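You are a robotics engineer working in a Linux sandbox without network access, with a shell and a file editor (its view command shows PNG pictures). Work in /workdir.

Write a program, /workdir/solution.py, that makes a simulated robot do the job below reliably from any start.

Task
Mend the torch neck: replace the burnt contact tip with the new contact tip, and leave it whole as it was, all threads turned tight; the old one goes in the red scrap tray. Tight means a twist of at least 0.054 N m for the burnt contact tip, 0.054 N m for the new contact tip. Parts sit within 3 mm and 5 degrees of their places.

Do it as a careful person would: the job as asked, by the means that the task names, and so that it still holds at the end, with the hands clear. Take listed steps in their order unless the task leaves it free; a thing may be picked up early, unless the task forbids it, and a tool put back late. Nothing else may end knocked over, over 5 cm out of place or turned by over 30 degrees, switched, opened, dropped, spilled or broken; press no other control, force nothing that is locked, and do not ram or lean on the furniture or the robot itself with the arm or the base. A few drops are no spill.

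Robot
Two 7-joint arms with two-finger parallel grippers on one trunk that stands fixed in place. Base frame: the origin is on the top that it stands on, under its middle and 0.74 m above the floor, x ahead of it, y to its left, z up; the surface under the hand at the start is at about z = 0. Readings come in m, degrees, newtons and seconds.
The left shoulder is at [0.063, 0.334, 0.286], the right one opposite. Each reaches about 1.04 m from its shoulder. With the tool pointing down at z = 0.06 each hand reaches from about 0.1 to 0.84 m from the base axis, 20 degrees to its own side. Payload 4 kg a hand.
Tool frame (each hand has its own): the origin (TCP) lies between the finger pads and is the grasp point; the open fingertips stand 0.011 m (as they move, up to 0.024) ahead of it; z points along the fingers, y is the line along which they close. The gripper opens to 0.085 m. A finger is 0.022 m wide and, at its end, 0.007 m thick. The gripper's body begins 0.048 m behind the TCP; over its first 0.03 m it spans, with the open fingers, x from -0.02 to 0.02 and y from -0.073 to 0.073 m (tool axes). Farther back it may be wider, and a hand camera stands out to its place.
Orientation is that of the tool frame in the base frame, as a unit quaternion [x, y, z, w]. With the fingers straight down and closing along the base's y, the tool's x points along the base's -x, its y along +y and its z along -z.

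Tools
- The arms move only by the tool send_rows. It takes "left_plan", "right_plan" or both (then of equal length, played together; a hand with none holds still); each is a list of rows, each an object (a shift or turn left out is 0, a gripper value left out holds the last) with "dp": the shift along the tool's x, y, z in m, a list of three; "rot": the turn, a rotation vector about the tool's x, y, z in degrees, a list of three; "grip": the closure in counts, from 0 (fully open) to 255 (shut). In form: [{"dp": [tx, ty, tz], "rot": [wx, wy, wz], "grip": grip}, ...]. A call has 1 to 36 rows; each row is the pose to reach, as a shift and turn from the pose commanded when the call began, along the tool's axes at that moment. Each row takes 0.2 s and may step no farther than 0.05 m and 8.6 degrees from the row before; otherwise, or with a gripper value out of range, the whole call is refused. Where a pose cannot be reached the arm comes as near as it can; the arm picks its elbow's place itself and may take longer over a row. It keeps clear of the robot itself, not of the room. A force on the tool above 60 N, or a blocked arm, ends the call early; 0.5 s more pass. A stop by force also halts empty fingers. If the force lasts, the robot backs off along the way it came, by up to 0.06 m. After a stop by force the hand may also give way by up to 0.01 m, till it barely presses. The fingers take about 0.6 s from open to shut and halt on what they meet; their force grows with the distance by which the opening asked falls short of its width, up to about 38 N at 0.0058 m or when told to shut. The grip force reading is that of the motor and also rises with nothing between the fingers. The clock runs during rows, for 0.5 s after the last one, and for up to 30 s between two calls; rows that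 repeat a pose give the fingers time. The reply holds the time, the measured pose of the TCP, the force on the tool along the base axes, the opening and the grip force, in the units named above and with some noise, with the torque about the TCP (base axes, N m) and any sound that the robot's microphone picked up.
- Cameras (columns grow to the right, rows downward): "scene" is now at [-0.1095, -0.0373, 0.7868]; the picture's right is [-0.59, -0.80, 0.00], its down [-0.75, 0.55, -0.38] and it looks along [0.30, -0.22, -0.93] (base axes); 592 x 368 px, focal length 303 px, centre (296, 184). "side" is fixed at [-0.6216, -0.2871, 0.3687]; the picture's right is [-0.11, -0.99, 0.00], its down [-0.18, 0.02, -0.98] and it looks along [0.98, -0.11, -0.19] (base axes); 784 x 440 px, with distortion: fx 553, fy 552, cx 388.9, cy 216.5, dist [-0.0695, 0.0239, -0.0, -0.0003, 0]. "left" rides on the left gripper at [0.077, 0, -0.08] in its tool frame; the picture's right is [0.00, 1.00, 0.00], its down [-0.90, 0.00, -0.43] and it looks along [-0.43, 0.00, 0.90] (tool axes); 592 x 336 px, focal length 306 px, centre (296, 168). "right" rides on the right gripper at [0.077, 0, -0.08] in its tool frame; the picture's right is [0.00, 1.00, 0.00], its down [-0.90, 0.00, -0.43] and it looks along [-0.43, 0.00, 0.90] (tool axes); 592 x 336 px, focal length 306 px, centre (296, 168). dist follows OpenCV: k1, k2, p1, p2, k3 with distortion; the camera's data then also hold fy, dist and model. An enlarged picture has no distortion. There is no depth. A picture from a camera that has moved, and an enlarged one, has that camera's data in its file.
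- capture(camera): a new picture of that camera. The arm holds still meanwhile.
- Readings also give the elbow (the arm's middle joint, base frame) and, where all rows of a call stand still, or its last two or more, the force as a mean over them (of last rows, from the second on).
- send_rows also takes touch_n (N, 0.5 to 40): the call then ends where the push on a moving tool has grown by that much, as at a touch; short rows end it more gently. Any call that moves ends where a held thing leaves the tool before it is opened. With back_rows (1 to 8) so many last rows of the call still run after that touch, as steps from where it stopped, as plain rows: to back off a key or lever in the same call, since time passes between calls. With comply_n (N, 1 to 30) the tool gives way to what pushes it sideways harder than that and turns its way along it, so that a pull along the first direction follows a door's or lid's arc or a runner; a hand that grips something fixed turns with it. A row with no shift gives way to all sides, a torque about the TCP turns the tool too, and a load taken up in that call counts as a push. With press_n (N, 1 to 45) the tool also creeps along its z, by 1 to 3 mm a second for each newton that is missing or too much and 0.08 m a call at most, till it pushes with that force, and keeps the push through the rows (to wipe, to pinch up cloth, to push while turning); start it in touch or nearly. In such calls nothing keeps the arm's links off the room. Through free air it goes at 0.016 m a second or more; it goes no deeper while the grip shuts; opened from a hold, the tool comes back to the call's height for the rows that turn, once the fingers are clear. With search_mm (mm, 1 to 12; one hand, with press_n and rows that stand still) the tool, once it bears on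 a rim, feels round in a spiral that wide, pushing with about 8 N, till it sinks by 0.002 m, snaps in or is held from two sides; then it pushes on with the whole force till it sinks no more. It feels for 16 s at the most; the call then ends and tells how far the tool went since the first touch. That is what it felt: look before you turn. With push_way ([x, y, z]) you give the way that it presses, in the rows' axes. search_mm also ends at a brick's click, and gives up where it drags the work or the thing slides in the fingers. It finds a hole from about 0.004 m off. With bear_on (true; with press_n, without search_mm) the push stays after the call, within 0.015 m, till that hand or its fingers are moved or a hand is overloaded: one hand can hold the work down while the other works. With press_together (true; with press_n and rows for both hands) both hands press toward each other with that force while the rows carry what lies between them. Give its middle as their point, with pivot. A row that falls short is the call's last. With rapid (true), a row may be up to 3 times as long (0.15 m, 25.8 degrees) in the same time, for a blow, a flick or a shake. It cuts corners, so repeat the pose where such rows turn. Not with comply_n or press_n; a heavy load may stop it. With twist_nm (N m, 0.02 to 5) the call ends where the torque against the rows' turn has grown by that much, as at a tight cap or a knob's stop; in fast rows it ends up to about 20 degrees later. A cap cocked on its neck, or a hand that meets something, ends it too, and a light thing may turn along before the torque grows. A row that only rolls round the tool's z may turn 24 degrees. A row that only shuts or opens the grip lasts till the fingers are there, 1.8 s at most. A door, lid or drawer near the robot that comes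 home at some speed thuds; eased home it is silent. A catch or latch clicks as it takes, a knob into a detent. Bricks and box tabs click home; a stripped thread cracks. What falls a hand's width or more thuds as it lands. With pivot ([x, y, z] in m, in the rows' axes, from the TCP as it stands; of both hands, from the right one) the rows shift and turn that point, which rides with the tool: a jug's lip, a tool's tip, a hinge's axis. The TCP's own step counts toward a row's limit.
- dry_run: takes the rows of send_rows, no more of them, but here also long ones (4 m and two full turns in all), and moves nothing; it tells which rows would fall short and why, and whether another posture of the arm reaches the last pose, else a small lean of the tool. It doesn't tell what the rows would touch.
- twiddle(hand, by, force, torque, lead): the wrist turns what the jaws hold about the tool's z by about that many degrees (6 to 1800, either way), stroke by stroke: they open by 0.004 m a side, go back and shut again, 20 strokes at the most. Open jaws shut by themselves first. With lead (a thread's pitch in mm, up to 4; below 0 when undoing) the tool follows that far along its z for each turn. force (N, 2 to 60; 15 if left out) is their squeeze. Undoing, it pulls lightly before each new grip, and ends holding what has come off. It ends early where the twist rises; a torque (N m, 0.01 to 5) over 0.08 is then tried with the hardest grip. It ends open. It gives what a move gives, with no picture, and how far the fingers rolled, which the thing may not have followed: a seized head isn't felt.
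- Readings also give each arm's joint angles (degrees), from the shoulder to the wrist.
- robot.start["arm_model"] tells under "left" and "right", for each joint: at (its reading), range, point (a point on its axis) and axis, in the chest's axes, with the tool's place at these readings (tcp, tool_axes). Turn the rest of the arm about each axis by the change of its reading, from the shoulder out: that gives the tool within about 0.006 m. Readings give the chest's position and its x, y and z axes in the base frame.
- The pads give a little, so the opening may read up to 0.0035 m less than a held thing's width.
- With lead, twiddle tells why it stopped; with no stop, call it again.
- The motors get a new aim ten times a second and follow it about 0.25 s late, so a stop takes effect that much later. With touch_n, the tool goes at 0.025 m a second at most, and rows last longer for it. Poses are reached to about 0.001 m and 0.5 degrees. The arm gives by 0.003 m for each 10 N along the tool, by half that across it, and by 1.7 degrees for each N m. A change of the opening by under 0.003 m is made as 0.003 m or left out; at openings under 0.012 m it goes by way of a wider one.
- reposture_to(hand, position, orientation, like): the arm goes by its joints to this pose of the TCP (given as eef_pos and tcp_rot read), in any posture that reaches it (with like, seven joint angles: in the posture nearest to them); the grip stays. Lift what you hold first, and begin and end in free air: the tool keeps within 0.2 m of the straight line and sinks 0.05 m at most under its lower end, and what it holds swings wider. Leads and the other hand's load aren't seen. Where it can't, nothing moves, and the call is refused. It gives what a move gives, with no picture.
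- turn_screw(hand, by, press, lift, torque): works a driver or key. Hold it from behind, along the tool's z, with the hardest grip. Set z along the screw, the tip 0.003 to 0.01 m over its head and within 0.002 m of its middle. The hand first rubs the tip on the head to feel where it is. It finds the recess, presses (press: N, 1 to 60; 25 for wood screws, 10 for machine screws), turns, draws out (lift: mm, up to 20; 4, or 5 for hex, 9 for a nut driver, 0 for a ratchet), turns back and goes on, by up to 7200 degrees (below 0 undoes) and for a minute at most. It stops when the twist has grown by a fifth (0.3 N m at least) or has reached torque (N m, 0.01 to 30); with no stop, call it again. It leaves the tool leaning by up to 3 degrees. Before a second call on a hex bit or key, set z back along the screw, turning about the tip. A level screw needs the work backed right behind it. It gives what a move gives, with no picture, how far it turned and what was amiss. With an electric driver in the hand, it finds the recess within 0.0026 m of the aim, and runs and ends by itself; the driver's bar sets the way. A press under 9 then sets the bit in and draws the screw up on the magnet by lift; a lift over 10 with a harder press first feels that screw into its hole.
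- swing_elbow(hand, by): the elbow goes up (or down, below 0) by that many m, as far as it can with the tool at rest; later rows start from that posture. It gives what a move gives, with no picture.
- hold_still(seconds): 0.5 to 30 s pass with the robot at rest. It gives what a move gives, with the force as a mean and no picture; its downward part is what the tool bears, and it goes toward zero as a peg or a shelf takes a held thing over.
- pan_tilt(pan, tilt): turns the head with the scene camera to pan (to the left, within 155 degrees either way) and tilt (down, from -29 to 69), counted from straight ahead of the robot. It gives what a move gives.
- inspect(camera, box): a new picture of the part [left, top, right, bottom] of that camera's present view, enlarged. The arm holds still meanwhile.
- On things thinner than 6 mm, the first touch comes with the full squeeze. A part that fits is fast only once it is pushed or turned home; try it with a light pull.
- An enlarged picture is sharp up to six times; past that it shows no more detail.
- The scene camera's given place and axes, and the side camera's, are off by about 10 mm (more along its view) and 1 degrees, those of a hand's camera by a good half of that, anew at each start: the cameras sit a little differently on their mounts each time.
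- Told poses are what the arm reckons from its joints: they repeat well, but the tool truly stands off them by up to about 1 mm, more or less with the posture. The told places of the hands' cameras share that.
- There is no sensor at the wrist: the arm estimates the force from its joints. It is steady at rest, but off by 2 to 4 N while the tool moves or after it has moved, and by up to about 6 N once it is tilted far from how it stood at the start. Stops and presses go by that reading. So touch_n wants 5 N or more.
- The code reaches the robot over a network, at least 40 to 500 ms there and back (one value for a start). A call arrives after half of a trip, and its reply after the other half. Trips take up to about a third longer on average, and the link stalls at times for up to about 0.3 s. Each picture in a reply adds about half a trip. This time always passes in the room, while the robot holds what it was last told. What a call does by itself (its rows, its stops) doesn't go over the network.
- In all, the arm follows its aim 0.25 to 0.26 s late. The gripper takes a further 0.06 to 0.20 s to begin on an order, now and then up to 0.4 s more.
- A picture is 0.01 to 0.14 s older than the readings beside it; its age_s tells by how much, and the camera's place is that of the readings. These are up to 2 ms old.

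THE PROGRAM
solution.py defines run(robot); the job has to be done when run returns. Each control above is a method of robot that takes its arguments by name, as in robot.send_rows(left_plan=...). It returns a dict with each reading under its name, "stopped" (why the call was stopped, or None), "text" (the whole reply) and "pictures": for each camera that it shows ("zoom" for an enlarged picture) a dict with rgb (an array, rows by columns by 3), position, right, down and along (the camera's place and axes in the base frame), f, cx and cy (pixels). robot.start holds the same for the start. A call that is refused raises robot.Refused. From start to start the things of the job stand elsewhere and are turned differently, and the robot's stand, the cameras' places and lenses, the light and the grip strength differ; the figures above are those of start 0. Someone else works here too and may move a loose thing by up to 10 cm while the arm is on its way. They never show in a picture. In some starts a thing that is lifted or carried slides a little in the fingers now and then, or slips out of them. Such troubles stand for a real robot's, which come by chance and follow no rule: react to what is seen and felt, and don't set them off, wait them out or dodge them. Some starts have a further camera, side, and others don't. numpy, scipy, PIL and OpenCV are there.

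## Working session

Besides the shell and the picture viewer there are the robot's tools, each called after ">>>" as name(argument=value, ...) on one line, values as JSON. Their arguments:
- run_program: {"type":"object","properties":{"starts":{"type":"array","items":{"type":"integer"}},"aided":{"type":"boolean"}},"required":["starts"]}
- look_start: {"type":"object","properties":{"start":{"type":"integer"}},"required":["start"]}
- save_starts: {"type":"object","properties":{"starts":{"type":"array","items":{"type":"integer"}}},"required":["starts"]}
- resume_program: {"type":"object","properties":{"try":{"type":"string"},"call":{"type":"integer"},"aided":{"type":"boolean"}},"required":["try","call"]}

Start 0 reads:
time_s: 0.0
left_eef_pos: [0.5427, -0.0229, 0.3393]
left_tcp_rot: [0.0, 1.0, 0.0, 0.0]
left_ft_force: [0.0, 0.0, 0.0]
left_moment: [0.0, 0.0, 0.0]
left_gripper_width: 0.0851
left_grasp_force: 0.1
left_joint angles: [35.2, 43.5, -2.8, 36.1, 2.0, 100.5, 143.1]
left_elbow: [0.3, 0.168, 0.5909]
right_eef_pos: [0.4026, -0.4373, 0.4223]
right_tcp_rot: [-0.001, 1.0, -0.001, -0.001]
right_ft_force: [0.0, 0.0, 0.0]
right_moment: [0.0, 0.0, 0.0]
right_gripper_width: 0.0851
right_grasp_force: 0.1
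right_joint angles: [32.0, 8.3, 59.7, 80.0, -7.1, 95.8, -153.2]
right_elbow: [0.1209, -0.3019, 0.701]
chest position: [0.0001, -0.0, 0.286]
chest axes: [[1.0, 0.0002, 0.0], [-0.0002, 1.0, 0.0], [0.0, 0.0, 1.0]]
head pan, tilt: [-36.4, 67.9]
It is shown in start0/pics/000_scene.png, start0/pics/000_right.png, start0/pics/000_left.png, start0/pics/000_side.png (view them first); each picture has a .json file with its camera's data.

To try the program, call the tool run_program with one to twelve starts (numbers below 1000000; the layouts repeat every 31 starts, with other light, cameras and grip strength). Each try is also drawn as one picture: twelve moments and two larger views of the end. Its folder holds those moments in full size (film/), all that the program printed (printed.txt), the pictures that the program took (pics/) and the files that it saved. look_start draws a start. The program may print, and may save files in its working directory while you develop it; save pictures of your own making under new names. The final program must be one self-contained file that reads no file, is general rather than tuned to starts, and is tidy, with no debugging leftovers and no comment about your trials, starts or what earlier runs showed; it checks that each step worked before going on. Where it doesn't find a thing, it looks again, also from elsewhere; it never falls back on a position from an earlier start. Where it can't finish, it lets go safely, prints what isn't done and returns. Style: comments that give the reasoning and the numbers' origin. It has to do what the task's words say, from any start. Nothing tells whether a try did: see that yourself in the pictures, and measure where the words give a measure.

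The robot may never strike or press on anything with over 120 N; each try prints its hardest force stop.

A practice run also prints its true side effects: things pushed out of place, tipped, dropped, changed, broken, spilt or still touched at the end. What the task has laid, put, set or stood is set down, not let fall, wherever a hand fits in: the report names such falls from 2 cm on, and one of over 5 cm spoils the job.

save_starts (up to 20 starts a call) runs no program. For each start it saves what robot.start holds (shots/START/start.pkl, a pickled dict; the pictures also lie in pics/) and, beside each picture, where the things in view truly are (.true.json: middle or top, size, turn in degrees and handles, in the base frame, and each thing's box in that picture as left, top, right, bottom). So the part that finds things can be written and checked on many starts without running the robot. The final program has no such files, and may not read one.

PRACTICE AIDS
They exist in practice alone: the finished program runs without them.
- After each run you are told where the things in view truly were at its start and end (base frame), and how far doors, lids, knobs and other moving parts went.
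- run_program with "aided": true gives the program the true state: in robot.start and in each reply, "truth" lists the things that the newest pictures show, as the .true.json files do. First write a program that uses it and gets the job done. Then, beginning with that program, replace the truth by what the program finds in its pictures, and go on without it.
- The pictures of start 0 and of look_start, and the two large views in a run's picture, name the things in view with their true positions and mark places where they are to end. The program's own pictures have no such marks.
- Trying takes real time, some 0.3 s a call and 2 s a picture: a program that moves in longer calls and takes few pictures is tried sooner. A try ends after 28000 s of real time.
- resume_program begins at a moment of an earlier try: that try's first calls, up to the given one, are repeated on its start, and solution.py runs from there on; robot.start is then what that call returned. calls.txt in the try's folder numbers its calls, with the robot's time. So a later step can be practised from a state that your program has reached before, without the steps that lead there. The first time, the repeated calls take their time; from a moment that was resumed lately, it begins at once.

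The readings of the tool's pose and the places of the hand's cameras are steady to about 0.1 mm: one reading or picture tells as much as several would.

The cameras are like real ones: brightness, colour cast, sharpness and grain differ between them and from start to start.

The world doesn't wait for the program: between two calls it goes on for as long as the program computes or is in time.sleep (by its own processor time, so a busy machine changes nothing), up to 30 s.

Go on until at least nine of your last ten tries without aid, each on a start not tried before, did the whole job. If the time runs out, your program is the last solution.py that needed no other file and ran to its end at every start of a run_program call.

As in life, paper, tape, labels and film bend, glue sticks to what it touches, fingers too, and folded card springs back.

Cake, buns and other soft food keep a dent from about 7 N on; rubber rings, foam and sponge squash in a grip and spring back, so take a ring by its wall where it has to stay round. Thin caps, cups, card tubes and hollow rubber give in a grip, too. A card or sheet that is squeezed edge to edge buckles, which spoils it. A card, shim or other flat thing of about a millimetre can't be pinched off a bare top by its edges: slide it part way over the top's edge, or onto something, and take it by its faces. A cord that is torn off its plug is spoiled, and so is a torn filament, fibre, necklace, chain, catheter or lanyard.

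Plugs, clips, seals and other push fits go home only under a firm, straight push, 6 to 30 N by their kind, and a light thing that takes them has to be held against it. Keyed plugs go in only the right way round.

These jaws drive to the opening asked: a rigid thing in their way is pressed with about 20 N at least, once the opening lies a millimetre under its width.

```bash
cd /workdir; ls -laR . | head -50; for f in start0/pics/*.json; do echo $f; cat $f; echo; done
```

```text
.:
total 16
drwxr-xr-x  4 agent agent 4096 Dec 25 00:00 .
drwxr-xr-x 22 root  root  4096 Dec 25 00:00 ..
drwxr-xr-x  2 agent agent 4096 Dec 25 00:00 pics
drwxr-xr-x  3 agent agent 4096 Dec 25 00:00 start0

./pics:
total 8
drwxr-xr-x 2 agent agent 4096 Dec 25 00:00 .
drwxr-xr-x 4 agent agent 4096 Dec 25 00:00 ..

./start0:
total 12
drwxr-xr-x 3 agent agent 4096 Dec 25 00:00 .
drwxr-xr-x 4 agent agent 4096 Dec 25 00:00 ..
drwxr-xr-x 2 agent agent 4096 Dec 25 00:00 pics

./start0/pics:
total 1224
drwxr-xr-x 2 agent agent   4096 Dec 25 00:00 .
drwxr-xr-x 3 agent agent   4096 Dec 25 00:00 ..
-rw-r--r-- 1 agent agent    196 Jan  1  1970 000_left.json
-rw-r--r-- 1 agent agent 224959 Jan  1  1970 000_left.png
-rw-r--r-- 1 agent agent    198 Jan  1  1970 000_right.json
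-rw-r--r-- 1 agent agent 257613 Jan  1  1970 000_right.png
-rw-r--r-- 1 agent agent    199 Jan  1  1970 000_scene.json
-rw-r--r-- 1 agent agent 291054 Jan  1  1970 000_scene.png
-rw-r--r-- 1 agent agent    278 Jan  1  1970 000_side.json
-rw-r--r-- 1 agent agent 449515 Jan  1  1970 000_side.png
start0/pics/000_left.json
{"position": [0.465, -0.023, 0.4198], "right": [-0.0004, 1.0, -0.0007], "down": [0.9027, 0.0007, 0.4304], "along": [0.4304, -0.0005, -0.9027], "f": 306.0, "cx": 296.0, "cy": 168.0, "age_s": 0.026}
start0/pics/000_right.json
{"position": [0.3256, -0.4369, 0.5031], "right": [-0.0018, 1.0, -0.0014], "down": [0.9033, 0.0022, 0.4292], "along": [0.4292, -0.0005, -0.9033], "f": 306.0, "cx": 296.0, "cy": 168.0, "age_s": 0.042}
start0/pics/000_scene.json
{"position": [-0.1095, -0.0373, 0.7868], "right": [-0.5936, -0.8048, 0.0], "down": [-0.7456, 0.5499, -0.3765], "along": [0.303, -0.2235, -0.9264], "f": 303.0, "cx": 296.0, "cy": 184.0, "age_s": 0.03}
start0/pics/000_side.json
{"position": [-0.6216, -0.2871, 0.3687], "right": [-0.1071, -0.9943, 0.0], "down": [-0.1848, 0.0199, -0.9826], "along": [0.9769, -0.1052, -0.1858], "f": 553.0, "cx": 388.9, "cy": 216.5, "fy": 552.0, "dist": [-0.0695, 0.0239, -0.0, -0.0003, 0], "model": "radial", "age_s": 0.037}
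```

View /workdir/start0/pics/000_scene.png

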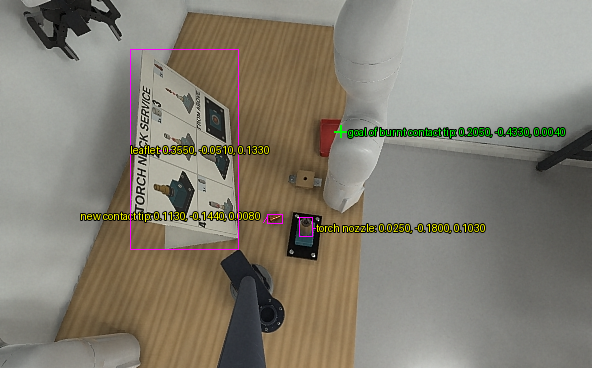

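View /workdir/start0/pics/000_right.png

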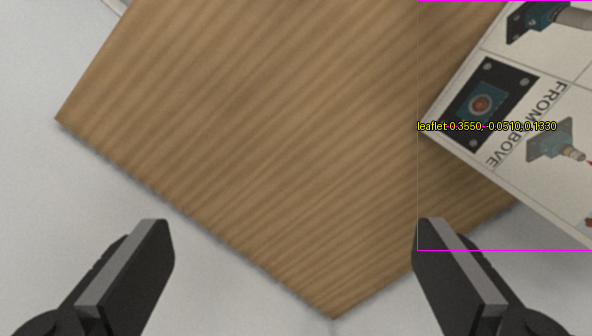

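View /workdir/start0/pics/000_left.png

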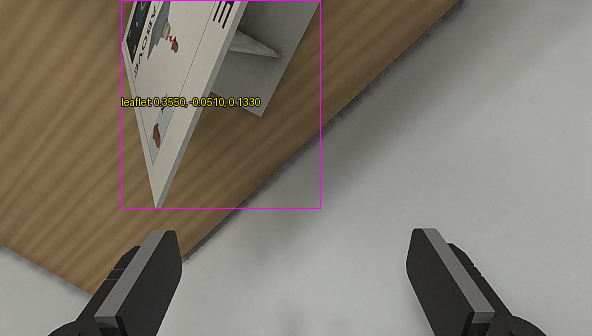

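View /workdir/start0/pics/000_side.png

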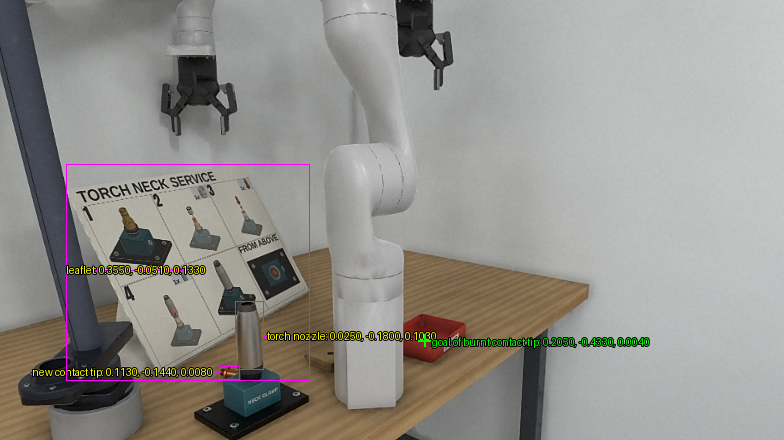

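>>> save_starts(starts=[0,1,2,3,4,5,6,7,8,9,10,11,12,13,14,15,16,17,18,19])

```text
shots/0: start.pkl, pics/000_scene.true.json, pics/000_right.true.json, pics/000_left.true.json, pics/000_side.true.json
shots/1: start.pkl, pics/000_scene.true.json, pics/000_right.true.json, pics/000_left.true.json, pics/000_side.true.json
shots/2: start.pkl, pics/000_scene.true.json, pics/000_right.true.json, pics/000_left.true.json, pics/000_side.true.json
shots/3: start.pkl, pics/000_scene.true.json, pics/000_right.true.json, pics/000_left.true.json, pics/000_side.true.json
shots/4: start.pkl, pics/000_scene.true.json, pics/000_right.true.json, pics/000_left.true.json, pics/000_side.true.json
shots/5: start.pkl, pics/000_scene.true.json, pics/000_right.true.json, pics/000_left.true.json, pics/000_side.true.json
shots/6: start.pkl, pics/000_scene.true.json, pics/000_right.true.json, pics/000_left.true.json, pics/000_side.true.json
shots/7: start.pkl, pics/000_scene.true.json, pics/000_right.true.json, pics/000_left.true.json, pics/000_side.true.json
shots/8: start.pkl, pics/000_scene.true.json, pics/000_right.true.json, pics/000_left.true.json, pics/000_side.true.json
shots/9: start.pkl, pics/000_scene.true.json, pics/000_right.true.json, pics/000_left.true.json, pics/000_side.true.json
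shots/10: start.pkl, pics/000_scene.true.json, pics/000_right.true.json, pics/000_left.true.json, pics/000_side.true.json
shots/11: start.pkl, pics/000_scene.true.json, pics/000_right.true.json, pics/000_left.true.json, pics/000_side.true.json
shots/12: start.pkl, pics/000_scene.true.json, pics/000_right.true.json, pics/000_left.true.json, pics/000_side.true.json
shots/13: start.pkl, pics/000_scene.true.json, pics/000_right.true.json, pics/000_left.true.json, pics/000_side.true.json
shots/14: start.pkl, pics/000_scene.true.json, pics/000_right.true.json, pics/000_left.true.json, pics/000_side.true.json
shots/15: start.pkl, pics/000_scene.true.json, pics/000_right.true.json, pics/000_left.true.json, pics/000_side.true.json
shots/16: start.pkl, pics/000_scene.true.json, pics/000_right.true.json, pics/000_left.true.json, pics/000_side.true.json
shots/17: start.pkl, pics/000_scene.true.json, pics/000_right.true.json, pics/000_left.true.json, pics/000_side.true.json
shots/18: start.pkl, pics/000_scene.true.json, pics/000_right.true.json, pics/000_left.true.json, pics/000_side.true.json
shots/19: start.pkl, pics/000_scene.true.json, pics/000_right.true.json, pics/000_left.true.json, pics/000_side.true.json
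```

>>> look_start(start=1)

```text
time_s: 0.0
left_eef_pos: [0.4571, -0.0484, 0.4057]
left_tcp_rot: [0.0, 1.0, 0.0, 0.0]
left_ft_force: [0.0, 0.0, 0.0]
left_moment: [0.0, 0.0, 0.0]
left_gripper_width: 0.0853
left_grasp_force: 0.1
left_joint angles: [45.9, 35.9, 6.8, 37.8, -4.1, 106.5, 138.5]
left_elbow: [0.2359, 0.1558, 0.626]
right_eef_pos: [0.3923, -0.4898, 0.3698]
right_tcp_rot: [-0.001, 1.0, -0.001, 0.001]
right_ft_force: [0.0, 0.0, 0.0]
right_moment: [0.0, 0.0, 0.0]
right_gripper_width: 0.0853
right_grasp_force: 0.0
right_joint angles: [2.6, 7.6, 33.5, 87.9, -4.2, 85.7, -149.0]
right_elbow: [0.1191, -0.3338, 0.7021]
chest position: [0.0, 0.0, 0.2859]
chest axes: [[1.0, 0.0, 0.0], [0.0, 1.0, 0.0], [0.0, 0.0, 1.0]]
head pan, tilt: [-0.9, 71.2]
pictures: runs/002_start1/pics/000_scene.png, runs/002_start1/pics/000_right.png, runs/002_start1/pics/000_left.png, runs/002_start1/pics/000_side.png
```

```bash
cd /workdir; ls shots/0 shots/0/pics; cat shots/0/pics/*.true.json; python3 -c "
import pickle,pprint
d=pickle.load(open('shots/0/start.pkl','rb'))
for k,v in d.items():
    if k!='pictures': print(k); pprint.pprint(v,width=200)
for k,v in d['pictures'].items(): print(k,{a:b for a,b in v.items() if a!='rgb'})
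"; nproc; free -g; pip list 2>/dev/null
```

```text
shots/0:
pics
start.pkl

shots/0/pics:
000_left.json
000_left.png
000_left.true.json
000_right.json
000_right.png
000_right.true.json
000_scene.json
000_scene.png
000_scene.true.json
000_side.json
000_side.png
000_side.true.json
{"time_s": 0.0, "things": [{"name": "new contact tip", "centre": [0.113, -0.144, 0.008], "size": [0.019, 0.019, 0.042], "yaw": -159.0, "tilt": 98, "foot_top_z": [-0.006, 0.021]}, {"name": "torch nozzle", "centre": [0.025, -0.18, 0.103], "size": [0.03, 0.03, 0.078], "yaw": -45.0, "tilt": 0, "foot_top_z": [0.064, 0.142]}, {"name": "scrap", "top": [0.205, -0.433, 0.004], "size": [0.114, 0.084], "yaw": -39.0}, {"name": "leaflet", "centre": [0.355, -0.051, 0.133], "size": [0.42, 0.193, 0.265], "yaw": -28.0, "tilt": 0, "foot_top_z": [0.0, 0.265], "box": [121, 0, 320, 208]}]}{"time_s": 0.0, "things": [{"name": "new contact tip", "centre": [0.113, -0.144, 0.008], "size": [0.019, 0.019, 0.042], "yaw": -159.0, "tilt": 98, "foot_top_z": [-0.006, 0.021]}, {"name": "torch nozzle", "centre": [0.025, -0.18, 0.103], "size": [0.03, 0.03, 0.078], "yaw": -45.0, "tilt": 0, "foot_top_z": [0.064, 0.142]}, {"name": "scrap", "top": [0.205, -0.433, 0.004], "size": [0.114, 0.084], "yaw": -39.0}, {"name": "leaflet", "centre": [0.355, -0.051, 0.133], "size": [0.42, 0.193, 0.265], "yaw": -28.0, "tilt": 0, "foot_top_z": [0.0, 0.265], "box": [417, 0, 592, 250]}]}{"time_s": 0.0, "things": [{"name": "new contact tip", "centre": [0.113, -0.144, 0.008], "size": [0.019, 0.019, 0.042], "yaw": -159.0, "tilt": 98, "foot_top_z": [-0.006, 0.021], "box": [267, 214, 282, 223]}, {"name": "torch nozzle", "centre": [0.025, -0.18, 0.103], "size": [0.03, 0.03, 0.078], "yaw": -45.0, "tilt": 0, "foot_top_z": [0.064, 0.142], "box": [299, 217, 312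, 236]}, {"name": "scrap", "top": [0.205, -0.433, 0.004], "size": [0.114, 0.084], "yaw": -39.0}, {"name": "leaflet", "centre": [0.355, -0.051, 0.133], "size": [0.42, 0.193, 0.265], "yaw": -28.0, "tilt": 0, "foot_top_z": [0.0, 0.265], "box": [130, 49, 238, 249]}]}{"time_s": 0.0, "things": [{"name": "new contact tip", "centre": [0.113, -0.144, 0.008], "size": [0.019, 0.019, 0.042], "yaw": -159.0, "tilt": 98, "foot_top_z": [-0.006, 0.021], "box": [219, 366, 239, 379]}, {"name": "torch nozzle", "centre": [0.025, -0.18, 0.103], "size": [0.03, 0.03, 0.078], "yaw": -45.0, "tilt": 0, "foot_top_z": [0.064, 0.142], "box": [235, 301, 263, 369]}, {"name": "scrap", "top": [0.205, -0.433, 0.004], "size": [0.114, 0.084], "yaw": -39.0}, {"name": "leaflet", "centre": [0.355, -0.051, 0.133], "size": [0.42, 0.193, 0.265], "yaw": -28.0, "tilt": 0, "foot_top_z": [0.0, 0.265], "box": [66, 164, 309, 380]}]}stopped
None
text
('time_s: 0.0\n'
 'left_eef_pos: [0.5427, -0.0229, 0.3393]\n'
 'left_tcp_rot: [0.0, 1.0, 0.0, 0.0]\n'
 'left_ft_force: [0.0, 0.0, 0.0]\n'
 'left_moment: [0.0, 0.0, 0.0]\n'
 'left_gripper_width: 0.0851\n'
 'left_grasp_force: 0.1\n'
 'left_joint angles: [35.2, 43.5, -2.8, 36.1, 2.0, 100.5, 143.1]\n'
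 'left_elbow: [0.3, 0.168, 0.5909]\n'
 'right_eef_pos: [0.4026, -0.4373, 0.4223]\n'
 'right_tcp_rot: [-0.001, 1.0, -0.001, -0.001]\n'
 'right_ft_force: [0.0, 0.0, 0.0]\n'
 'right_moment: [0.0, 0.0, 0.0]\n'
 'right_gripper_width: 0.0851\n'
 'right_grasp_force: 0.1\n'
 'right_joint angles: [32.0, 8.3, 59.7, 80.0, -7.1, 95.8, -153.2]\n'
 'right_elbow: [0.1209, -0.3019, 0.701]\n'
 'chest position: [0.0001, -0.0, 0.286]\n'
 'chest axes: [[1.0, 0.0002, 0.0], [-0.0002, 1.0, 0.0], [0.0, 0.0, 1.0]]\n'
 'head pan, tilt: [-36.4, 67.9]')
time_s
0.0
left_eef_pos
[0.5427, -0.0229, 0.3393]
left_tcp_rot
[0.0, 1.0, 0.0, 0.0]
left_ft_force
[0.0, 0.0, 0.0]
left_moment
[0.0, 0.0, 0.0]
left_gripper_width
0.0851
left_grasp_force
0.1
left_joint angles
[35.2, 43.5, -2.8, 36.1, 2.0, 100.5, 143.1]
left_elbow
[0.3, 0.168, 0.5909]
right_eef_pos
[0.4026, -0.4373, 0.4223]
right_tcp_rot
[-0.001, 1.0, -0.001, -0.001]
right_ft_force
[0.0, 0.0, 0.0]
right_moment
[0.0, 0.0, 0.0]
right_gripper_width
0.0851
right_grasp_force
0.1
right_joint angles
[32.0, 8.3, 59.7, 80.0, -7.1, 95.8, -153.2]
right_elbow
[0.1209, -0.3019, 0.701]
chest position
[0.0001, -0.0, 0.286]
chest axes
[[1.0, 0.0002, 0.0], [-0.0002, 1.0, 0.0], [0.0, 0.0, 1.0]]
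head pan, tilt
[-36.4, 67.9]
arm_model
{'left': {'at': [35.18, 43.48, -2.82, 36.06, 1.95, 100.49, 143.14],
          'axis': [[0.0, 0.0, -1.0], [0.5761, 0.8174, 0.0], [0.5625, -0.3964, 0.7256], [0.6046, 0.7958, -0.0338], [0.7867, -0.5899, 0.1821], [0.6, 0.8, -0.0004], [-0.0002, -0.0003, -1.0]],
          'point': [[0.06, 0.33, -0.1283], [0.0631, 0.3344, 0.0], [0.1851, 0.2562, 0.1527], [0.2996, 0.1677, 0.3055], [0.4597, 0.0397, 0.3437], [0.5429, -0.0229, 0.363], [0.5428, -0.0231, 0.1955]],
          'range': [[-175.0, 175.0], [-126.0, 126.0], [-175.0, 175.0], [2.0, 145.0], [-175.0, 175.0], [-117.0, 117.0], [-175.0, 175.0]],
          'slides': [False, False, False, False, False, False, False],
          'tcp': [0.5428, -0.0232, 0.0535],
          'tool_axes': [[-1.0, 0.0002, 0.0002], [0.0002, 1.0, -0.0003], [-0.0002, -0.0003, -1.0]]},
 'right': {'at': [32.0, 8.28, 59.72, 80.03, -7.09, 95.76, -153.16],
           'axis': [[0.0, 0.0, 1.0], [-0.5299, 0.8481, 0.0], [-0.1221, -0.0763, -0.9896], [0.4576, 0.8804, -0.1243], [-0.8886, 0.4477, -0.0998], [0.4501, 0.893, -0.0016], [0.0013, 0.0011, 1.0]],
           'point': [[0.06, -0.33, -0.1283],
                     [0.0628, -0.3346, 0.0],
                     [0.0919, -0.3239, 0.2082],
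                     [0.1205, -0.3022, 0.4156],
                     [0.3086, -0.39, 0.4356],
                     [0.4029, -0.4372, 0.4462],
                     [0.4027, -0.4373, 0.2787]],
           'range': [[-175.0, 175.0], [-126.0, 126.0], [-175.0, 175.0], [2.0, 145.0], [-175.0, 175.0], [-117.0, 117.0], [-175.0, 175.0]],
           'slides': [False, False, False, False, False, False, False],
           'tcp': [0.4025, -0.4374, 0.1367],
           'tool_axes': [[-1.0, -0.0016, 0.0013], [-0.0016, 1.0, -0.0011], [-0.0013, -0.0011, -1.0]]}}
scene {'position': array([-0.1095, -0.0373,  0.7868]), 'right': array([-0.5936, -0.8048,  0.    ]), 'down': array([-0.7456,  0.5499, -0.3765]), 'along': array([ 0.303 , -0.2235, -0.9264]), 'f': 303.0, 'cx': 296.0, 'cy': 184.0, 'age_s': 0.03}
right {'position': array([ 0.3256, -0.4369,  0.5031]), 'right': array([-0.0018,  1.    , -0.0014]), 'down': array([0.9033, 0.0022, 0.4292]), 'along': array([ 4.292e-01, -5.000e-04, -9.033e-01]), 'f': 306.0, 'cx': 296.0, 'cy': 168.0, 'age_s': 0.042}
left {'position': array([ 0.465 , -0.023 ,  0.4198]), 'right': array([-4.e-04,  1.e+00, -7.e-04]), 'down': array([9.027e-01, 7.000e-04, 4.304e-01]), 'along': array([ 4.304e-01, -5.000e-04, -9.027e-01]), 'f': 306.0, 'cx': 296.0, 'cy': 168.0, 'age_s': 0.026}
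side {'position': array([-0.6216, -0.2871,  0.3687]), 'right': array([-0.1071, -0.9943,  0.    ]), 'down': array([-0.1848,  0.0199, -0.9826]), 'along': array([ 0.9769, -0.1052, -0.1858]), 'f': 553.0, 'cx': 388.9, 'cy': 216.5, 'fy': 552.0, 'dist': array([-0.0695,  0.0239, -0.    , -0.0003,  0.    ]), 'model': 'radial', 'age_s': 0.037}
2
               total        used        free      shared  buff/cache   available
Mem:               3           0           3           0           0           3
Swap:              0           0           0
```

View /workdir/runs/002_start1/pics/000_scene.png

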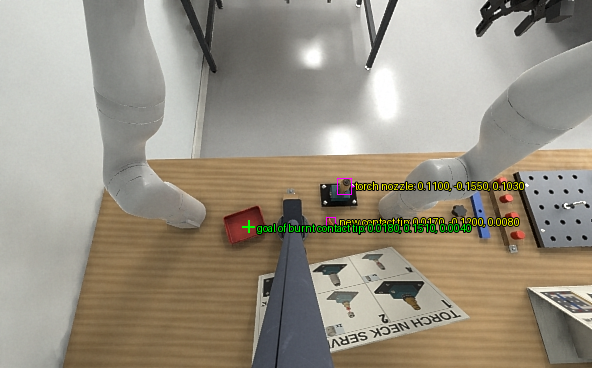

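View /workdir/runs/002_start1/pics/000_side.png

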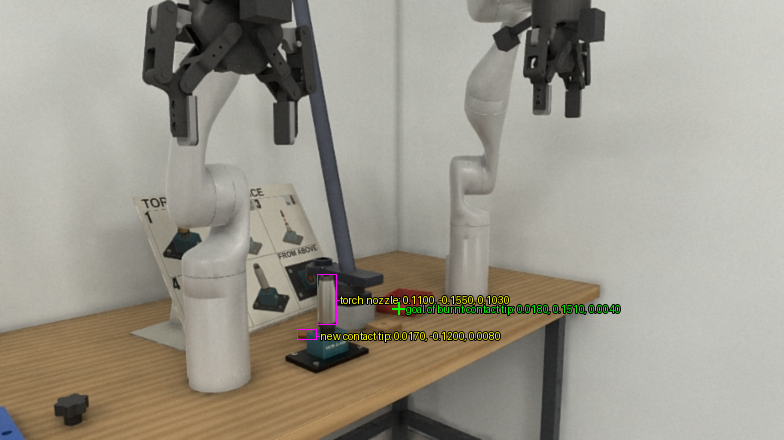

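>>> save_starts(starts=[20,21,22,23,24,25,26,27,28,29,30])

```text
shots/20: start.pkl, pics/000_scene.true.json, pics/000_right.true.json, pics/000_left.true.json, pics/000_side.true.json
shots/21: start.pkl, pics/000_scene.true.json, pics/000_right.true.json, pics/000_left.true.json, pics/000_side.true.json
shots/22: start.pkl, pics/000_scene.true.json, pics/000_right.true.json, pics/000_left.true.json, pics/000_side.true.json
shots/23: start.pkl, pics/000_scene.true.json, pics/000_right.true.json, pics/000_left.true.json, pics/000_side.true.json
shots/24: start.pkl, pics/000_scene.true.json, pics/000_right.true.json, pics/000_left.true.json, pics/000_side.true.json
shots/25: start.pkl, pics/000_scene.true.json, pics/000_right.true.json, pics/000_left.true.json, pics/000_side.true.json
shots/26: start.pkl, pics/000_scene.true.json, pics/000_right.true.json, pics/000_left.true.json, pics/000_side.true.json
shots/27: start.pkl, pics/000_scene.true.json, pics/000_right.true.json, pics/000_left.true.json, pics/000_side.true.json
shots/28: start.pkl, pics/000_scene.true.json, pics/000_right.true.json, pics/000_left.true.json, pics/000_side.true.json
shots/29: start.pkl, pics/000_scene.true.json, pics/000_right.true.json, pics/000_left.true.json, pics/000_side.true.json
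shots/30: start.pkl, pics/000_scene.true.json, pics/000_right.true.json, pics/000_left.true.json, pics/000_side.true.json
```

```bash
cd /workdir; cat > tab.py <<'E'
import json,pickle,glob,os
for s in range(31):
    if not os.path.exists(f'shots/{s}/start.pkl'): continue
    d=pickle.load(open(f'shots/{s}/start.pkl','rb'))
    th={}
    for f in glob.glob(f'shots/{s}/pics/*.true.json'):
        for t in json.load(open(f))['things']: th[t['name']]=t
    print(s,list(d['pictures']),'pt',d['head pan, tilt'],'L',d['left_eef_pos'],'R',d['right_eef_pos'], 'chest', d['chest position'], 'cam', d['pictures']['scene']['position'])
    for n,t in th.items(): print('    ',n,t.get('centre',t.get('top')),t['size'],t['yaw'],t.get('tilt'))
E
python3 tab.py
```

```text
0 ['scene', 'right', 'left', 'side'] pt [-36.4, 67.9] L [0.5427, -0.0229, 0.3393] R [0.4026, -0.4373, 0.4223] chest [0.0001, -0.0, 0.286] cam [-0.1095 -0.0373  0.7868]
     new contact tip [0.113, -0.144, 0.008] [0.019, 0.019, 0.042] -159.0 98
     torch nozzle [0.025, -0.18, 0.103] [0.03, 0.03, 0.078] -45.0 0
     scrap [0.205, -0.433, 0.004] [0.114, 0.084] -39.0 None
     leaflet [0.355, -0.051, 0.133] [0.42, 0.193, 0.265] -28.0 0
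1 ['scene', 'right', 'left', 'side'] pt [-0.9, 71.2] L [0.4571, -0.0484, 0.4057] R [0.3923, -0.4898, 0.3698] chest [0.0, 0.0, 0.2859] cam [-0.1025 -0.0009  0.7833]
     new contact tip [0.017, -0.12, 0.008] [0.019, 0.019, 0.042] -90.0 98
     torch nozzle [0.11, -0.155, 0.103] [0.03, 0.03, 0.078] 90.0 0
     scrap [0.018, 0.151, 0.004] [0.114, 0.084] 108.0 None
2 ['scene', 'right', 'left', 'side'] pt [-58.8, 63.9] L [0.4576, -0.0439, 0.4013] R [0.3905, -0.4596, 0.4122] chest [0.0, 0.0001, 0.2857] cam [-0.1244 -0.0589  0.7914]
     new contact tip [0.075, -0.241, 0.008] [0.019, 0.019, 0.042] -145.0 98
     torch nozzle [0.025, -0.18, 0.103] [0.03, 0.03, 0.078] -45.0 0
     scrap [0.311, -0.32, 0.004] [0.114, 0.084] -45.0 None
     leaflet [0.32, 0.0, 0.133] [0.42, 0.193, 0.265] -29.0 0
     red scrap tray [0.311, -0.32, 0.013] [0.12, 0.09, 0.026] -45.0 0
3 ['scene', 'right', 'left', 'side'] pt [-68.5, 64.0] L [0.5403, -0.0602, 0.3165] R [0.4362, -0.5618, 0.3562] chest [0.0, -0.0002, 0.2857] cam [-0.1349 -0.0638  0.7913]
     new contact tip [0.049, -0.158, 0.018] [0.019, 0.019, 0.042] 143.0 98
     torch nozzle [0.025, -0.18, 0.103] [0.03, 0.03, 0.078] -45.0 0
     scrap [0.264, -0.339, 0.004] [0.114, 0.084] -43.0 None
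     leaflet [0.351, -0.175, 0.133] [0.42, 0.193, 0.265] -42.0 0
     red scrap tray [0.264, -0.339, 0.013] [0.12, 0.09, 0.026] -43.0 0
4 ['scene', 'right', 'left', 'side'] pt [10.4, 66.6] L [0.4595, 0.0116, 0.4152] R [0.4021, -0.5168, 0.3159] chest [0.0001, 0.0001, 0.2857] cam [-0.0963  0.0117  0.7883]
     new contact tip [0.189, -0.073, 0.008] [0.019, 0.019, 0.042] -179.0 98
     torch nozzle [0.11, -0.155, 0.103] [0.03, 0.03, 0.078] 90.0 0
     scrap [0.047, 0.183, 0.004] [0.114, 0.084] 89.0 None
5 ['scene', 'right', 'left', 'side'] pt [-56.2, 60.6] L [0.541, -0.0503, 0.2952] R [0.3929, -0.5151, 0.3769] chest [0.0001, -0.0001, 0.2858] cam [-0.1191 -0.0609  0.7954]
     new contact tip [0.037, -0.08, 0.008] [0.019, 0.019, 0.042] 124.0 98
     torch nozzle [0.025, -0.18, 0.103] [0.03, 0.03, 0.078] -45.0 0
     scrap [0.255, -0.395, 0.004] [0.114, 0.084] -31.0 None
     leaflet [0.419, -0.125, 0.133] [0.42, 0.193, 0.265] -27.0 0
     red scrap tray [0.255, -0.395, 0.013] [0.12, 0.09, 0.026] -31.0 0
6 ['scene', 'right', 'left', 'side'] pt [21.8, 68.8] L [0.5383, -0.0697, 0.2956] R [0.4255, -0.4761, 0.3218] chest [0.0, 0.0, 0.2857] cam [-0.103   0.0228  0.7859]
     new contact tip [0.204, -0.048, 0.008] [0.019, 0.019, 0.042] -88.0 98
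     torch nozzle [0.11, -0.155, 0.103] [0.03, 0.03, 0.078] 90.0 0
     scrap [0.062, 0.141, 0.004] [0.114, 0.084] 96.0 None
7 ['scene', 'right', 'left', 'side'] pt [-22.4, 68.8] L [0.458, -0.04, 0.4121] R [0.3865, -0.4939, 0.3644] chest [-0.0001, 0.0, 0.2858] cam [-0.1032 -0.0234  0.7859]
     new contact tip [0.18, -0.37, 0.008] [0.019, 0.019, 0.042] -117.0 98
     torch nozzle [0.025, -0.18, 0.103] [0.03, 0.03, 0.078] -45.0 0
     burnt contact tip [0.025, -0.18, 0.119] [0.019, 0.019, 0.042] -45.0 0
     scrap [0.317, -0.41, 0.004] [0.114, 0.084] -28.0 None
     leaflet [0.346, -0.144, 0.133] [0.42, 0.193, 0.265] -49.0 0
     red scrap tray [0.317, -0.41, 0.013] [0.12, 0.09, 0.026] -28.0 0
8 ['scene', 'right', 'left', 'side'] pt [-65.3, 60.9] L [0.4523, -0.0811, 0.3509] R [0.3782, -0.4995, 0.3196] chest [-0.0001, -0.0001, 0.2859] cam [-0.1295 -0.0662  0.7951]
     new contact tip [0.199, -0.363, 0.008] [0.019, 0.019, 0.042] -122.0 98
     torch nozzle [0.025, -0.18, 0.103] [0.03, 0.03, 0.078] -45.0 0
     scrap [0.264, -0.477, 0.004] [0.114, 0.084] -37.0 None
     leaflet [0.337, -0.083, 0.133] [0.42, 0.193, 0.265] -64.0 0
     red scrap tray [0.264, -0.477, 0.013] [0.12, 0.09, 0.026] -37.0 0
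9 ['scene', 'right', 'left', 'side'] pt [-30.0, 66.4] L [0.4598, -0.0019, 0.3885] R [0.3123, -0.4451, 0.3934] chest [0.0, -0.0001, 0.2859] cam [-0.1037 -0.0325  0.7886]
     new contact tip [0.209, -0.349, 0.008] [0.019, 0.019, 0.042] -127.0 98
     torch nozzle [0.025, -0.18, 0.103] [0.03, 0.03, 0.078] -45.0 0
     scrap [0.277, -0.452, 0.004] [0.114, 0.084] -65.0 None
     leaflet [0.296, -0.024, 0.133] [0.42, 0.193, 0.265] -35.0 0
     red scrap tray [0.277, -0.452, 0.013] [0.12, 0.09, 0.026] -65.0 0
10 ['scene', 'right', 'left', 'side'] pt [11.2, 64.7] L [0.3468, 0.1468, 0.3993] R [0.3495, -0.1383, 0.3862] chest [0.0, 0.0, 0.2859] cam [-0.0938  0.013   0.7904]
     new contact tip [0.198, 0.055, 0.008] [0.019, 0.019, 0.042] 43.0 98
     torch nozzle [0.16, -0.105, 0.103] [0.03, 0.03, 0.078] 90.0 0
     scrap [0.158, 0.216, 0.004] [0.114, 0.084] 85.0 None
     red scrap tray [0.158, 0.216, 0.013] [0.12, 0.09, 0.026] 85.0 0
11 ['scene', 'right', 'left', 'side'] pt [23.0, 66.8] L [0.5392, 0.0656, 0.3187] R [0.4823, -0.4159, 0.3392] chest [0.0002, 0.0001, 0.2859] cam [-0.1008  0.0252  0.788 ]
     new contact tip [0.179, -0.048, 0.008] [0.019, 0.019, 0.042] -154.0 98
     torch nozzle [0.11, -0.155, 0.103] [0.03, 0.03, 0.078] 90.0 0
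     scrap [0.177, 0.196, 0.004] [0.114, 0.084] 81.0 None
12 ['scene', 'right', 'left', 'side'] pt [25.9, 62.1] L [0.5423, -0.0366, 0.3354] R [0.3406, -0.3092, 0.4044] chest [-0.0, -0.0002, 0.2857] cam [-0.0959  0.0312  0.7936]
     new contact tip [0.122, -0.023, 0.009] [0.019, 0.019, 0.042] 145.0 93
     torch nozzle [0.11, -0.155, 0.103] [0.03, 0.03, 0.078] 90.0 0
     scrap [0.105, 0.153, 0.004] [0.114, 0.084] 111.0 None
13 ['scene', 'right', 'left', 'side'] pt [-77.5, 68.8] L [0.5397, -0.0635, 0.3253] R [0.2961, -0.4555, 0.4182] chest [-0.0, -0.0001, 0.2859] cam [-0.1466 -0.0599  0.7859]
     new contact tip [0.02, -0.085, 0.008] [0.019, 0.019, 0.042] 150.0 98
     torch nozzle [0.025, -0.18, 0.103] [0.03, 0.03, 0.078] -45.0 0
     scrap [0.2, -0.368, 0.004] [0.114, 0.084] -55.0 None
     leaflet [0.367, -0.168, 0.133] [0.42, 0.193, 0.265] -60.0 0
     red scrap tray [0.2, -0.368, 0.013] [0.12, 0.09, 0.026] -55.0 0
14 ['scene', 'right', 'left', 'side'] pt [-29.3, 59.9] L [0.3696, -0.0698, 0.3671] R [0.3408, -0.5241, 0.4134] chest [0.0, -0.0001, 0.2858] cam [-0.0952 -0.0364  0.7964]
     new contact tip [0.052, -0.108, 0.008] [0.019, 0.019, 0.042] -165.0 98
     torch nozzle [0.025, -0.18, 0.103] [0.03, 0.03, 0.078] -45.0 0
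     scrap [0.181, -0.388, 0.004] [0.114, 0.084] -53.0 None
     leaflet [0.278, -0.175, 0.133] [0.42, 0.193, 0.265] -43.0 0
15 ['scene', 'right', 'left', 'side'] pt [-43.1, 65.6] L [0.5394, -0.0669, 0.2951] R [0.3958, -0.4862, 0.3381] chest [-0.0, -0.0, 0.2858] cam [-0.1117 -0.0452  0.7894]
     new contact tip [0.063, -0.107, 0.008] [0.019, 0.019, 0.042] -127.0 98
     torch nozzle [0.025, -0.18, 0.103] [0.03, 0.03, 0.078] -45.0 0
     scrap [0.241, -0.402, 0.004] [0.114, 0.084] -67.0 None
     leaflet [0.287, -0.179, 0.133] [0.42, 0.193, 0.265] -46.0 0
     red scrap tray [0.241, -0.402, 0.013] [0.12, 0.09, 0.026] -67.0 0
16 ['scene', 'right', 'left', 'side'] pt [-33.4, 68.8] L [0.371, -0.0617, 0.326] R [0.4116, -0.4728, 0.4133] chest [0.0, -0.0001, 0.2858] cam [-0.1087 -0.0338  0.7859]
     new contact tip [0.064, -0.204, 0.018] [0.019, 0.019, 0.042] 17.0 98
     torch nozzle [0.025, -0.18, 0.103] [0.03, 0.03, 0.078] -45.0 0
     scrap [0.172, -0.429, 0.004] [0.114, 0.084] -54.0 None
     leaflet [0.35, -0.121, 0.133] [0.42, 0.193, 0.265] -59.0 0
17 ['scene', 'right', 'left', 'side'] pt [-19.8, 68.1] L [0.3697, -0.0687, 0.4005] R [0.3918, -0.4894, 0.3177] chest [-0.0001, 0.0001, 0.2858] cam [-0.1013 -0.0212  0.7865]
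     new contact tip [0.022, -0.088, 0.008] [0.019, 0.019, 0.042] -34.0 98
     torch nozzle [0.025, -0.18, 0.103] [0.03, 0.03, 0.078] -45.0 0
     scrap [0.267, -0.413, 0.004] [0.114, 0.084] -35.0 None
     leaflet [0.298, -0.111, 0.133] [0.42, 0.193, 0.265] -42.0 0
     red scrap tray [0.267, -0.413, 0.013] [0.12, 0.09, 0.026] -35.0 0
18 ['scene', 'right', 'left', 'side'] pt [14.6, 68.8] L [0.3676, 0.0794, 0.4126] R [0.4021, -0.2225, 0.385] chest [0.0, -0.0002, 0.2858] cam [-0.1006  0.0154  0.7859]
     new contact tip [0.084, 0.073, 0.008] [0.019, 0.019, 0.042] -78.0 98
     torch nozzle [0.11, -0.155, 0.103] [0.03, 0.03, 0.078] 90.0 0
     scrap [0.014, 0.203, 0.004] [0.114, 0.084] 80.0 None
19 ['scene', 'right', 'left', 'side'] pt [-28.3, 62.5] L [0.369, -0.0714, 0.3893] R [0.3751, -0.5507, 0.3399] chest [-0.0001, 0.0001, 0.2859] cam [-0.0977 -0.0335  0.7932]
     new contact tip [0.179, -0.357, 0.008] [0.019, 0.019, 0.042] -125.0 98
     torch nozzle [0.025, -0.18, 0.103] [0.03, 0.03, 0.078] -45.0 0
     scrap [0.291, -0.457, 0.004] [0.114, 0.084] -19.0 None
     leaflet [0.361, -0.147, 0.133] [0.42, 0.193, 0.265] -61.0 0
     red scrap tray [0.291, -0.457, 0.013] [0.12, 0.09, 0.026] -19.0 0
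20 ['scene', 'right', 'left', 'side'] pt [-48.0, 68.6] L [0.3694, -0.072, 0.33] R [0.3937, -0.4227, 0.3871] chest [0.0001, 0.0001, 0.286] cam [-0.1187 -0.0458  0.7861]
     new contact tip [0.059, -0.223, 0.017] [0.019, 0.019, 0.042] -58.0 100
     torch nozzle [0.025, -0.18, 0.103] [0.03, 0.03, 0.078] -45.0 0
     scrap [0.227, -0.389, 0.004] [0.114, 0.084] -64.0 None
     leaflet [0.386, -0.068, 0.133] [0.42, 0.193, 0.265] -24.0 0
     red scrap tray [0.227, -0.389, 0.013] [0.12, 0.09, 0.026] -64.0 0
21 ['scene', 'right', 'left', 'side'] pt [-62.3, 60.8] L [0.4598, -0.0047, 0.3937] R [0.3749, -0.5301, 0.3231] chest [-0.0001, 0.0002, 0.2858] cam [-0.126  -0.0647  0.7953]
     new contact tip [0.099, -0.264, 0.008] [0.019, 0.019, 0.042] -120.0 98
     torch nozzle [0.025, -0.18, 0.103] [0.03, 0.03, 0.078] -45.0 0
     scrap [0.256, -0.426, 0.004] [0.114, 0.084] -35.0 None
     leaflet [0.419, -0.147, 0.133] [0.42, 0.193, 0.265] -64.0 0
     red scrap tray [0.256, -0.426, 0.013] [0.12, 0.09, 0.026] -35.0 0
22 ['scene', 'right', 'left', 'side'] pt [-4.7, 71.8] L [0.4535, -0.0781, 0.3552] R [0.3826, -0.5945, 0.3296] chest [0.0, -0.0001, 0.2859] cam [-0.1036 -0.0047  0.7828]
     new contact tip [0.087, -0.097, 0.008] [0.019, 0.019, 0.042] -11.0 98
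     torch nozzle [0.11, -0.205, 0.103] [0.03, 0.03, 0.078] 90.0 0
     scrap [0.089, 0.133, 0.004] [0.114, 0.084] 56.0 None
23 ['scene', 'right', 'left', 'side'] pt [-29.8, 65.8] L [0.4581, -0.0366, 0.3832] R [0.3935, -0.4992, 0.317] chest [0.0001, 0.0001, 0.2859] cam [-0.1028 -0.0328  0.7891]
     new contact tip [0.031, -0.105, 0.011] [0.019, 0.019, 0.042] 3.0 81
     torch nozzle [0.025, -0.18, 0.103] [0.03, 0.03, 0.078] -45.0 0
     scrap [0.28, -0.445, 0.004] [0.114, 0.084] -24.0 None
     red scrap tray [0.28, -0.445, 0.013] [0.12, 0.09, 0.026] -24.0 0
     leaflet [0.275, -0.028, 0.133] [0.42, 0.193, 0.265] -48.0 0
24 ['scene', 'right', 'left', 'side'] pt [4.1, 70.7] L [0.4528, 0.0796, 0.3659] R [0.3712, -0.2716, 0.3698] chest [-0.0002, 0.0, 0.2859] cam [-0.1019  0.0042  0.7839]
     new contact tip [0.097, -0.1, 0.018] [0.019, 0.019, 0.042] -157.0 98
     torch nozzle [0.11, -0.055, 0.103] [0.03, 0.03, 0.078] 90.0 0
     scrap [0.194, 0.092, 0.004] [0.114, 0.084] 85.0 None
     red scrap tray [0.194, 0.092, 0.013] [0.12, 0.09, 0.026] 85.0 0
25 ['scene', 'right', 'left', 'side'] pt [27.3, 68.8] L [0.4579, -0.0455, 0.4185] R [0.3784, -0.5223, 0.4135] chest [-0.0002, -0.0001, 0.2859] cam [-0.1055  0.0282  0.7859]
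     new contact tip [0.139, -0.137, 0.018] [0.019, 0.019, 0.042] -101.0 98
     torch nozzle [0.11, -0.155, 0.103] [0.03, 0.03, 0.078] 90.0 0
     scrap [0.123, 0.146, 0.004] [0.114, 0.084] 103.0 None
26 ['scene', 'right', 'left', 'side'] pt [-12.2, 68.8] L [0.5427, 0.0293, 0.3178] R [0.4975, -0.4982, 0.3253] chest [0.0001, 0.0001, 0.2857] cam [-0.1    -0.0129  0.7859]
     new contact tip [0.188, -0.029, 0.008] [0.019, 0.019, 0.042] 64.0 98
     torch nozzle [0.11, -0.155, 0.103] [0.03, 0.03, 0.078] 90.0 0
     scrap [0.043, 0.156, 0.004] [0.114, 0.084] 72.0 None
27 ['scene', 'right', 'left', 'side'] pt [1.2, 71.7] L [0.3663, 0.0903, 0.3771] R [0.4574, -0.2937, 0.3274] chest [-0.0002, 0.0001, 0.2858] cam [-0.1033  0.0012  0.7829]
     new contact tip [0.099, 0.011, 0.008] [0.019, 0.019, 0.042] -18.0 98
     torch nozzle [0.11, -0.105, 0.103] [0.03, 0.03, 0.078] 90.0 0
     scrap [0.007, 0.174, 0.004] [0.114, 0.084] 90.0 None
28 ['scene', 'right', 'left', 'side'] pt [1.0, 71.7] L [0.4532, -0.0781, 0.3646] R [0.4798, -0.4967, 0.3324] chest [0.0001, -0.0, 0.2858] cam [-0.1032  0.001   0.7829]
     new contact tip [0.135, -0.036, 0.011] [0.019, 0.019, 0.042] 17.0 111
     torch nozzle [0.11, -0.205, 0.103] [0.03, 0.03, 0.078] 90.0 0
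     scrap [0.129, 0.169, 0.004] [0.114, 0.084] 95.0 None
29 ['scene', 'right', 'left', 'side'] pt [-33.3, 61.9] L [0.5388, -0.0699, 0.2955] R [0.4105, -0.5118, 0.3913] chest [0.0, 0.0001, 0.286] cam [-0.1002 -0.0394  0.7939]
     new contact tip [0.176, -0.364, 0.008] [0.019, 0.019, 0.042] 50.0 98
     torch nozzle [0.025, -0.18, 0.103] [0.03, 0.03, 0.078] -45.0 0
     scrap [0.277, -0.398, 0.004] [0.114, 0.084] -58.0 None
     leaflet [0.307, -0.148, 0.133] [0.42, 0.193, 0.265] -47.0 0
     red scrap tray [0.277, -0.398, 0.013] [0.12, 0.09, 0.026] -58.0 0
30 ['scene', 'right', 'left', 'side'] pt [25.5, 67.6] L [0.5401, -0.0632, 0.2952] R [0.4631, -0.4857, 0.3171] chest [-0.0001, -0.0001, 0.2858] cam [-0.103   0.0272  0.7872]
     new contact tip [0.019, -0.177, 0.008] [0.019, 0.019, 0.042] -55.0 98
     torch nozzle [0.11, -0.155, 0.103] [0.03, 0.03, 0.078] 90.0 0
     scrap [0.135, 0.168, 0.004] [0.114, 0.084] 68.0 None
```

```bash
cd /workdir; mkdir -p v; cat > mont.py <<'E'
import sys
from PIL import Image, ImageDraw
def mont(files,out,cols,scale=1.0,labels=None):
    ims=[Image.open(f).convert('RGB') if isinstance(f,str) else Image.fromarray(f) for f in files]
    w=int(max(i.width for i in ims)*scale); h=int(max(i.height for i in ims)*scale)
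    rows=(len(ims)+cols-1)//cols
    M=Image.new('RGB',(w*cols,h*rows))
    for k,i in enumerate(ims):
        i=i.resize((int(i.width*scale),int(i.height*scale)),Image.LANCZOS)
        ImageDraw.Draw(i).text((3,3),labels[k] if labels else str(k),fill=(255,0,255))
        M.paste(i,((k%cols)*w,(k//cols)*h))
    M.save(out)
if __name__=='__main__':
    mont(sys.argv[4:],sys.argv[1],int(sys.argv[2]),float(sys.argv[3]),[f[-28:] for f in sys.argv[4:]])
E
python3 mont.py v/a.png 3 1.0 shots/{2,3,4,5,6,7,8,10,12}/pics/000_scene.png
python3 mont.py v/b.png 2 1.0 shots/{2,3,4,7,10,13}/pics/000_side.png
```

```text
(no output)
```

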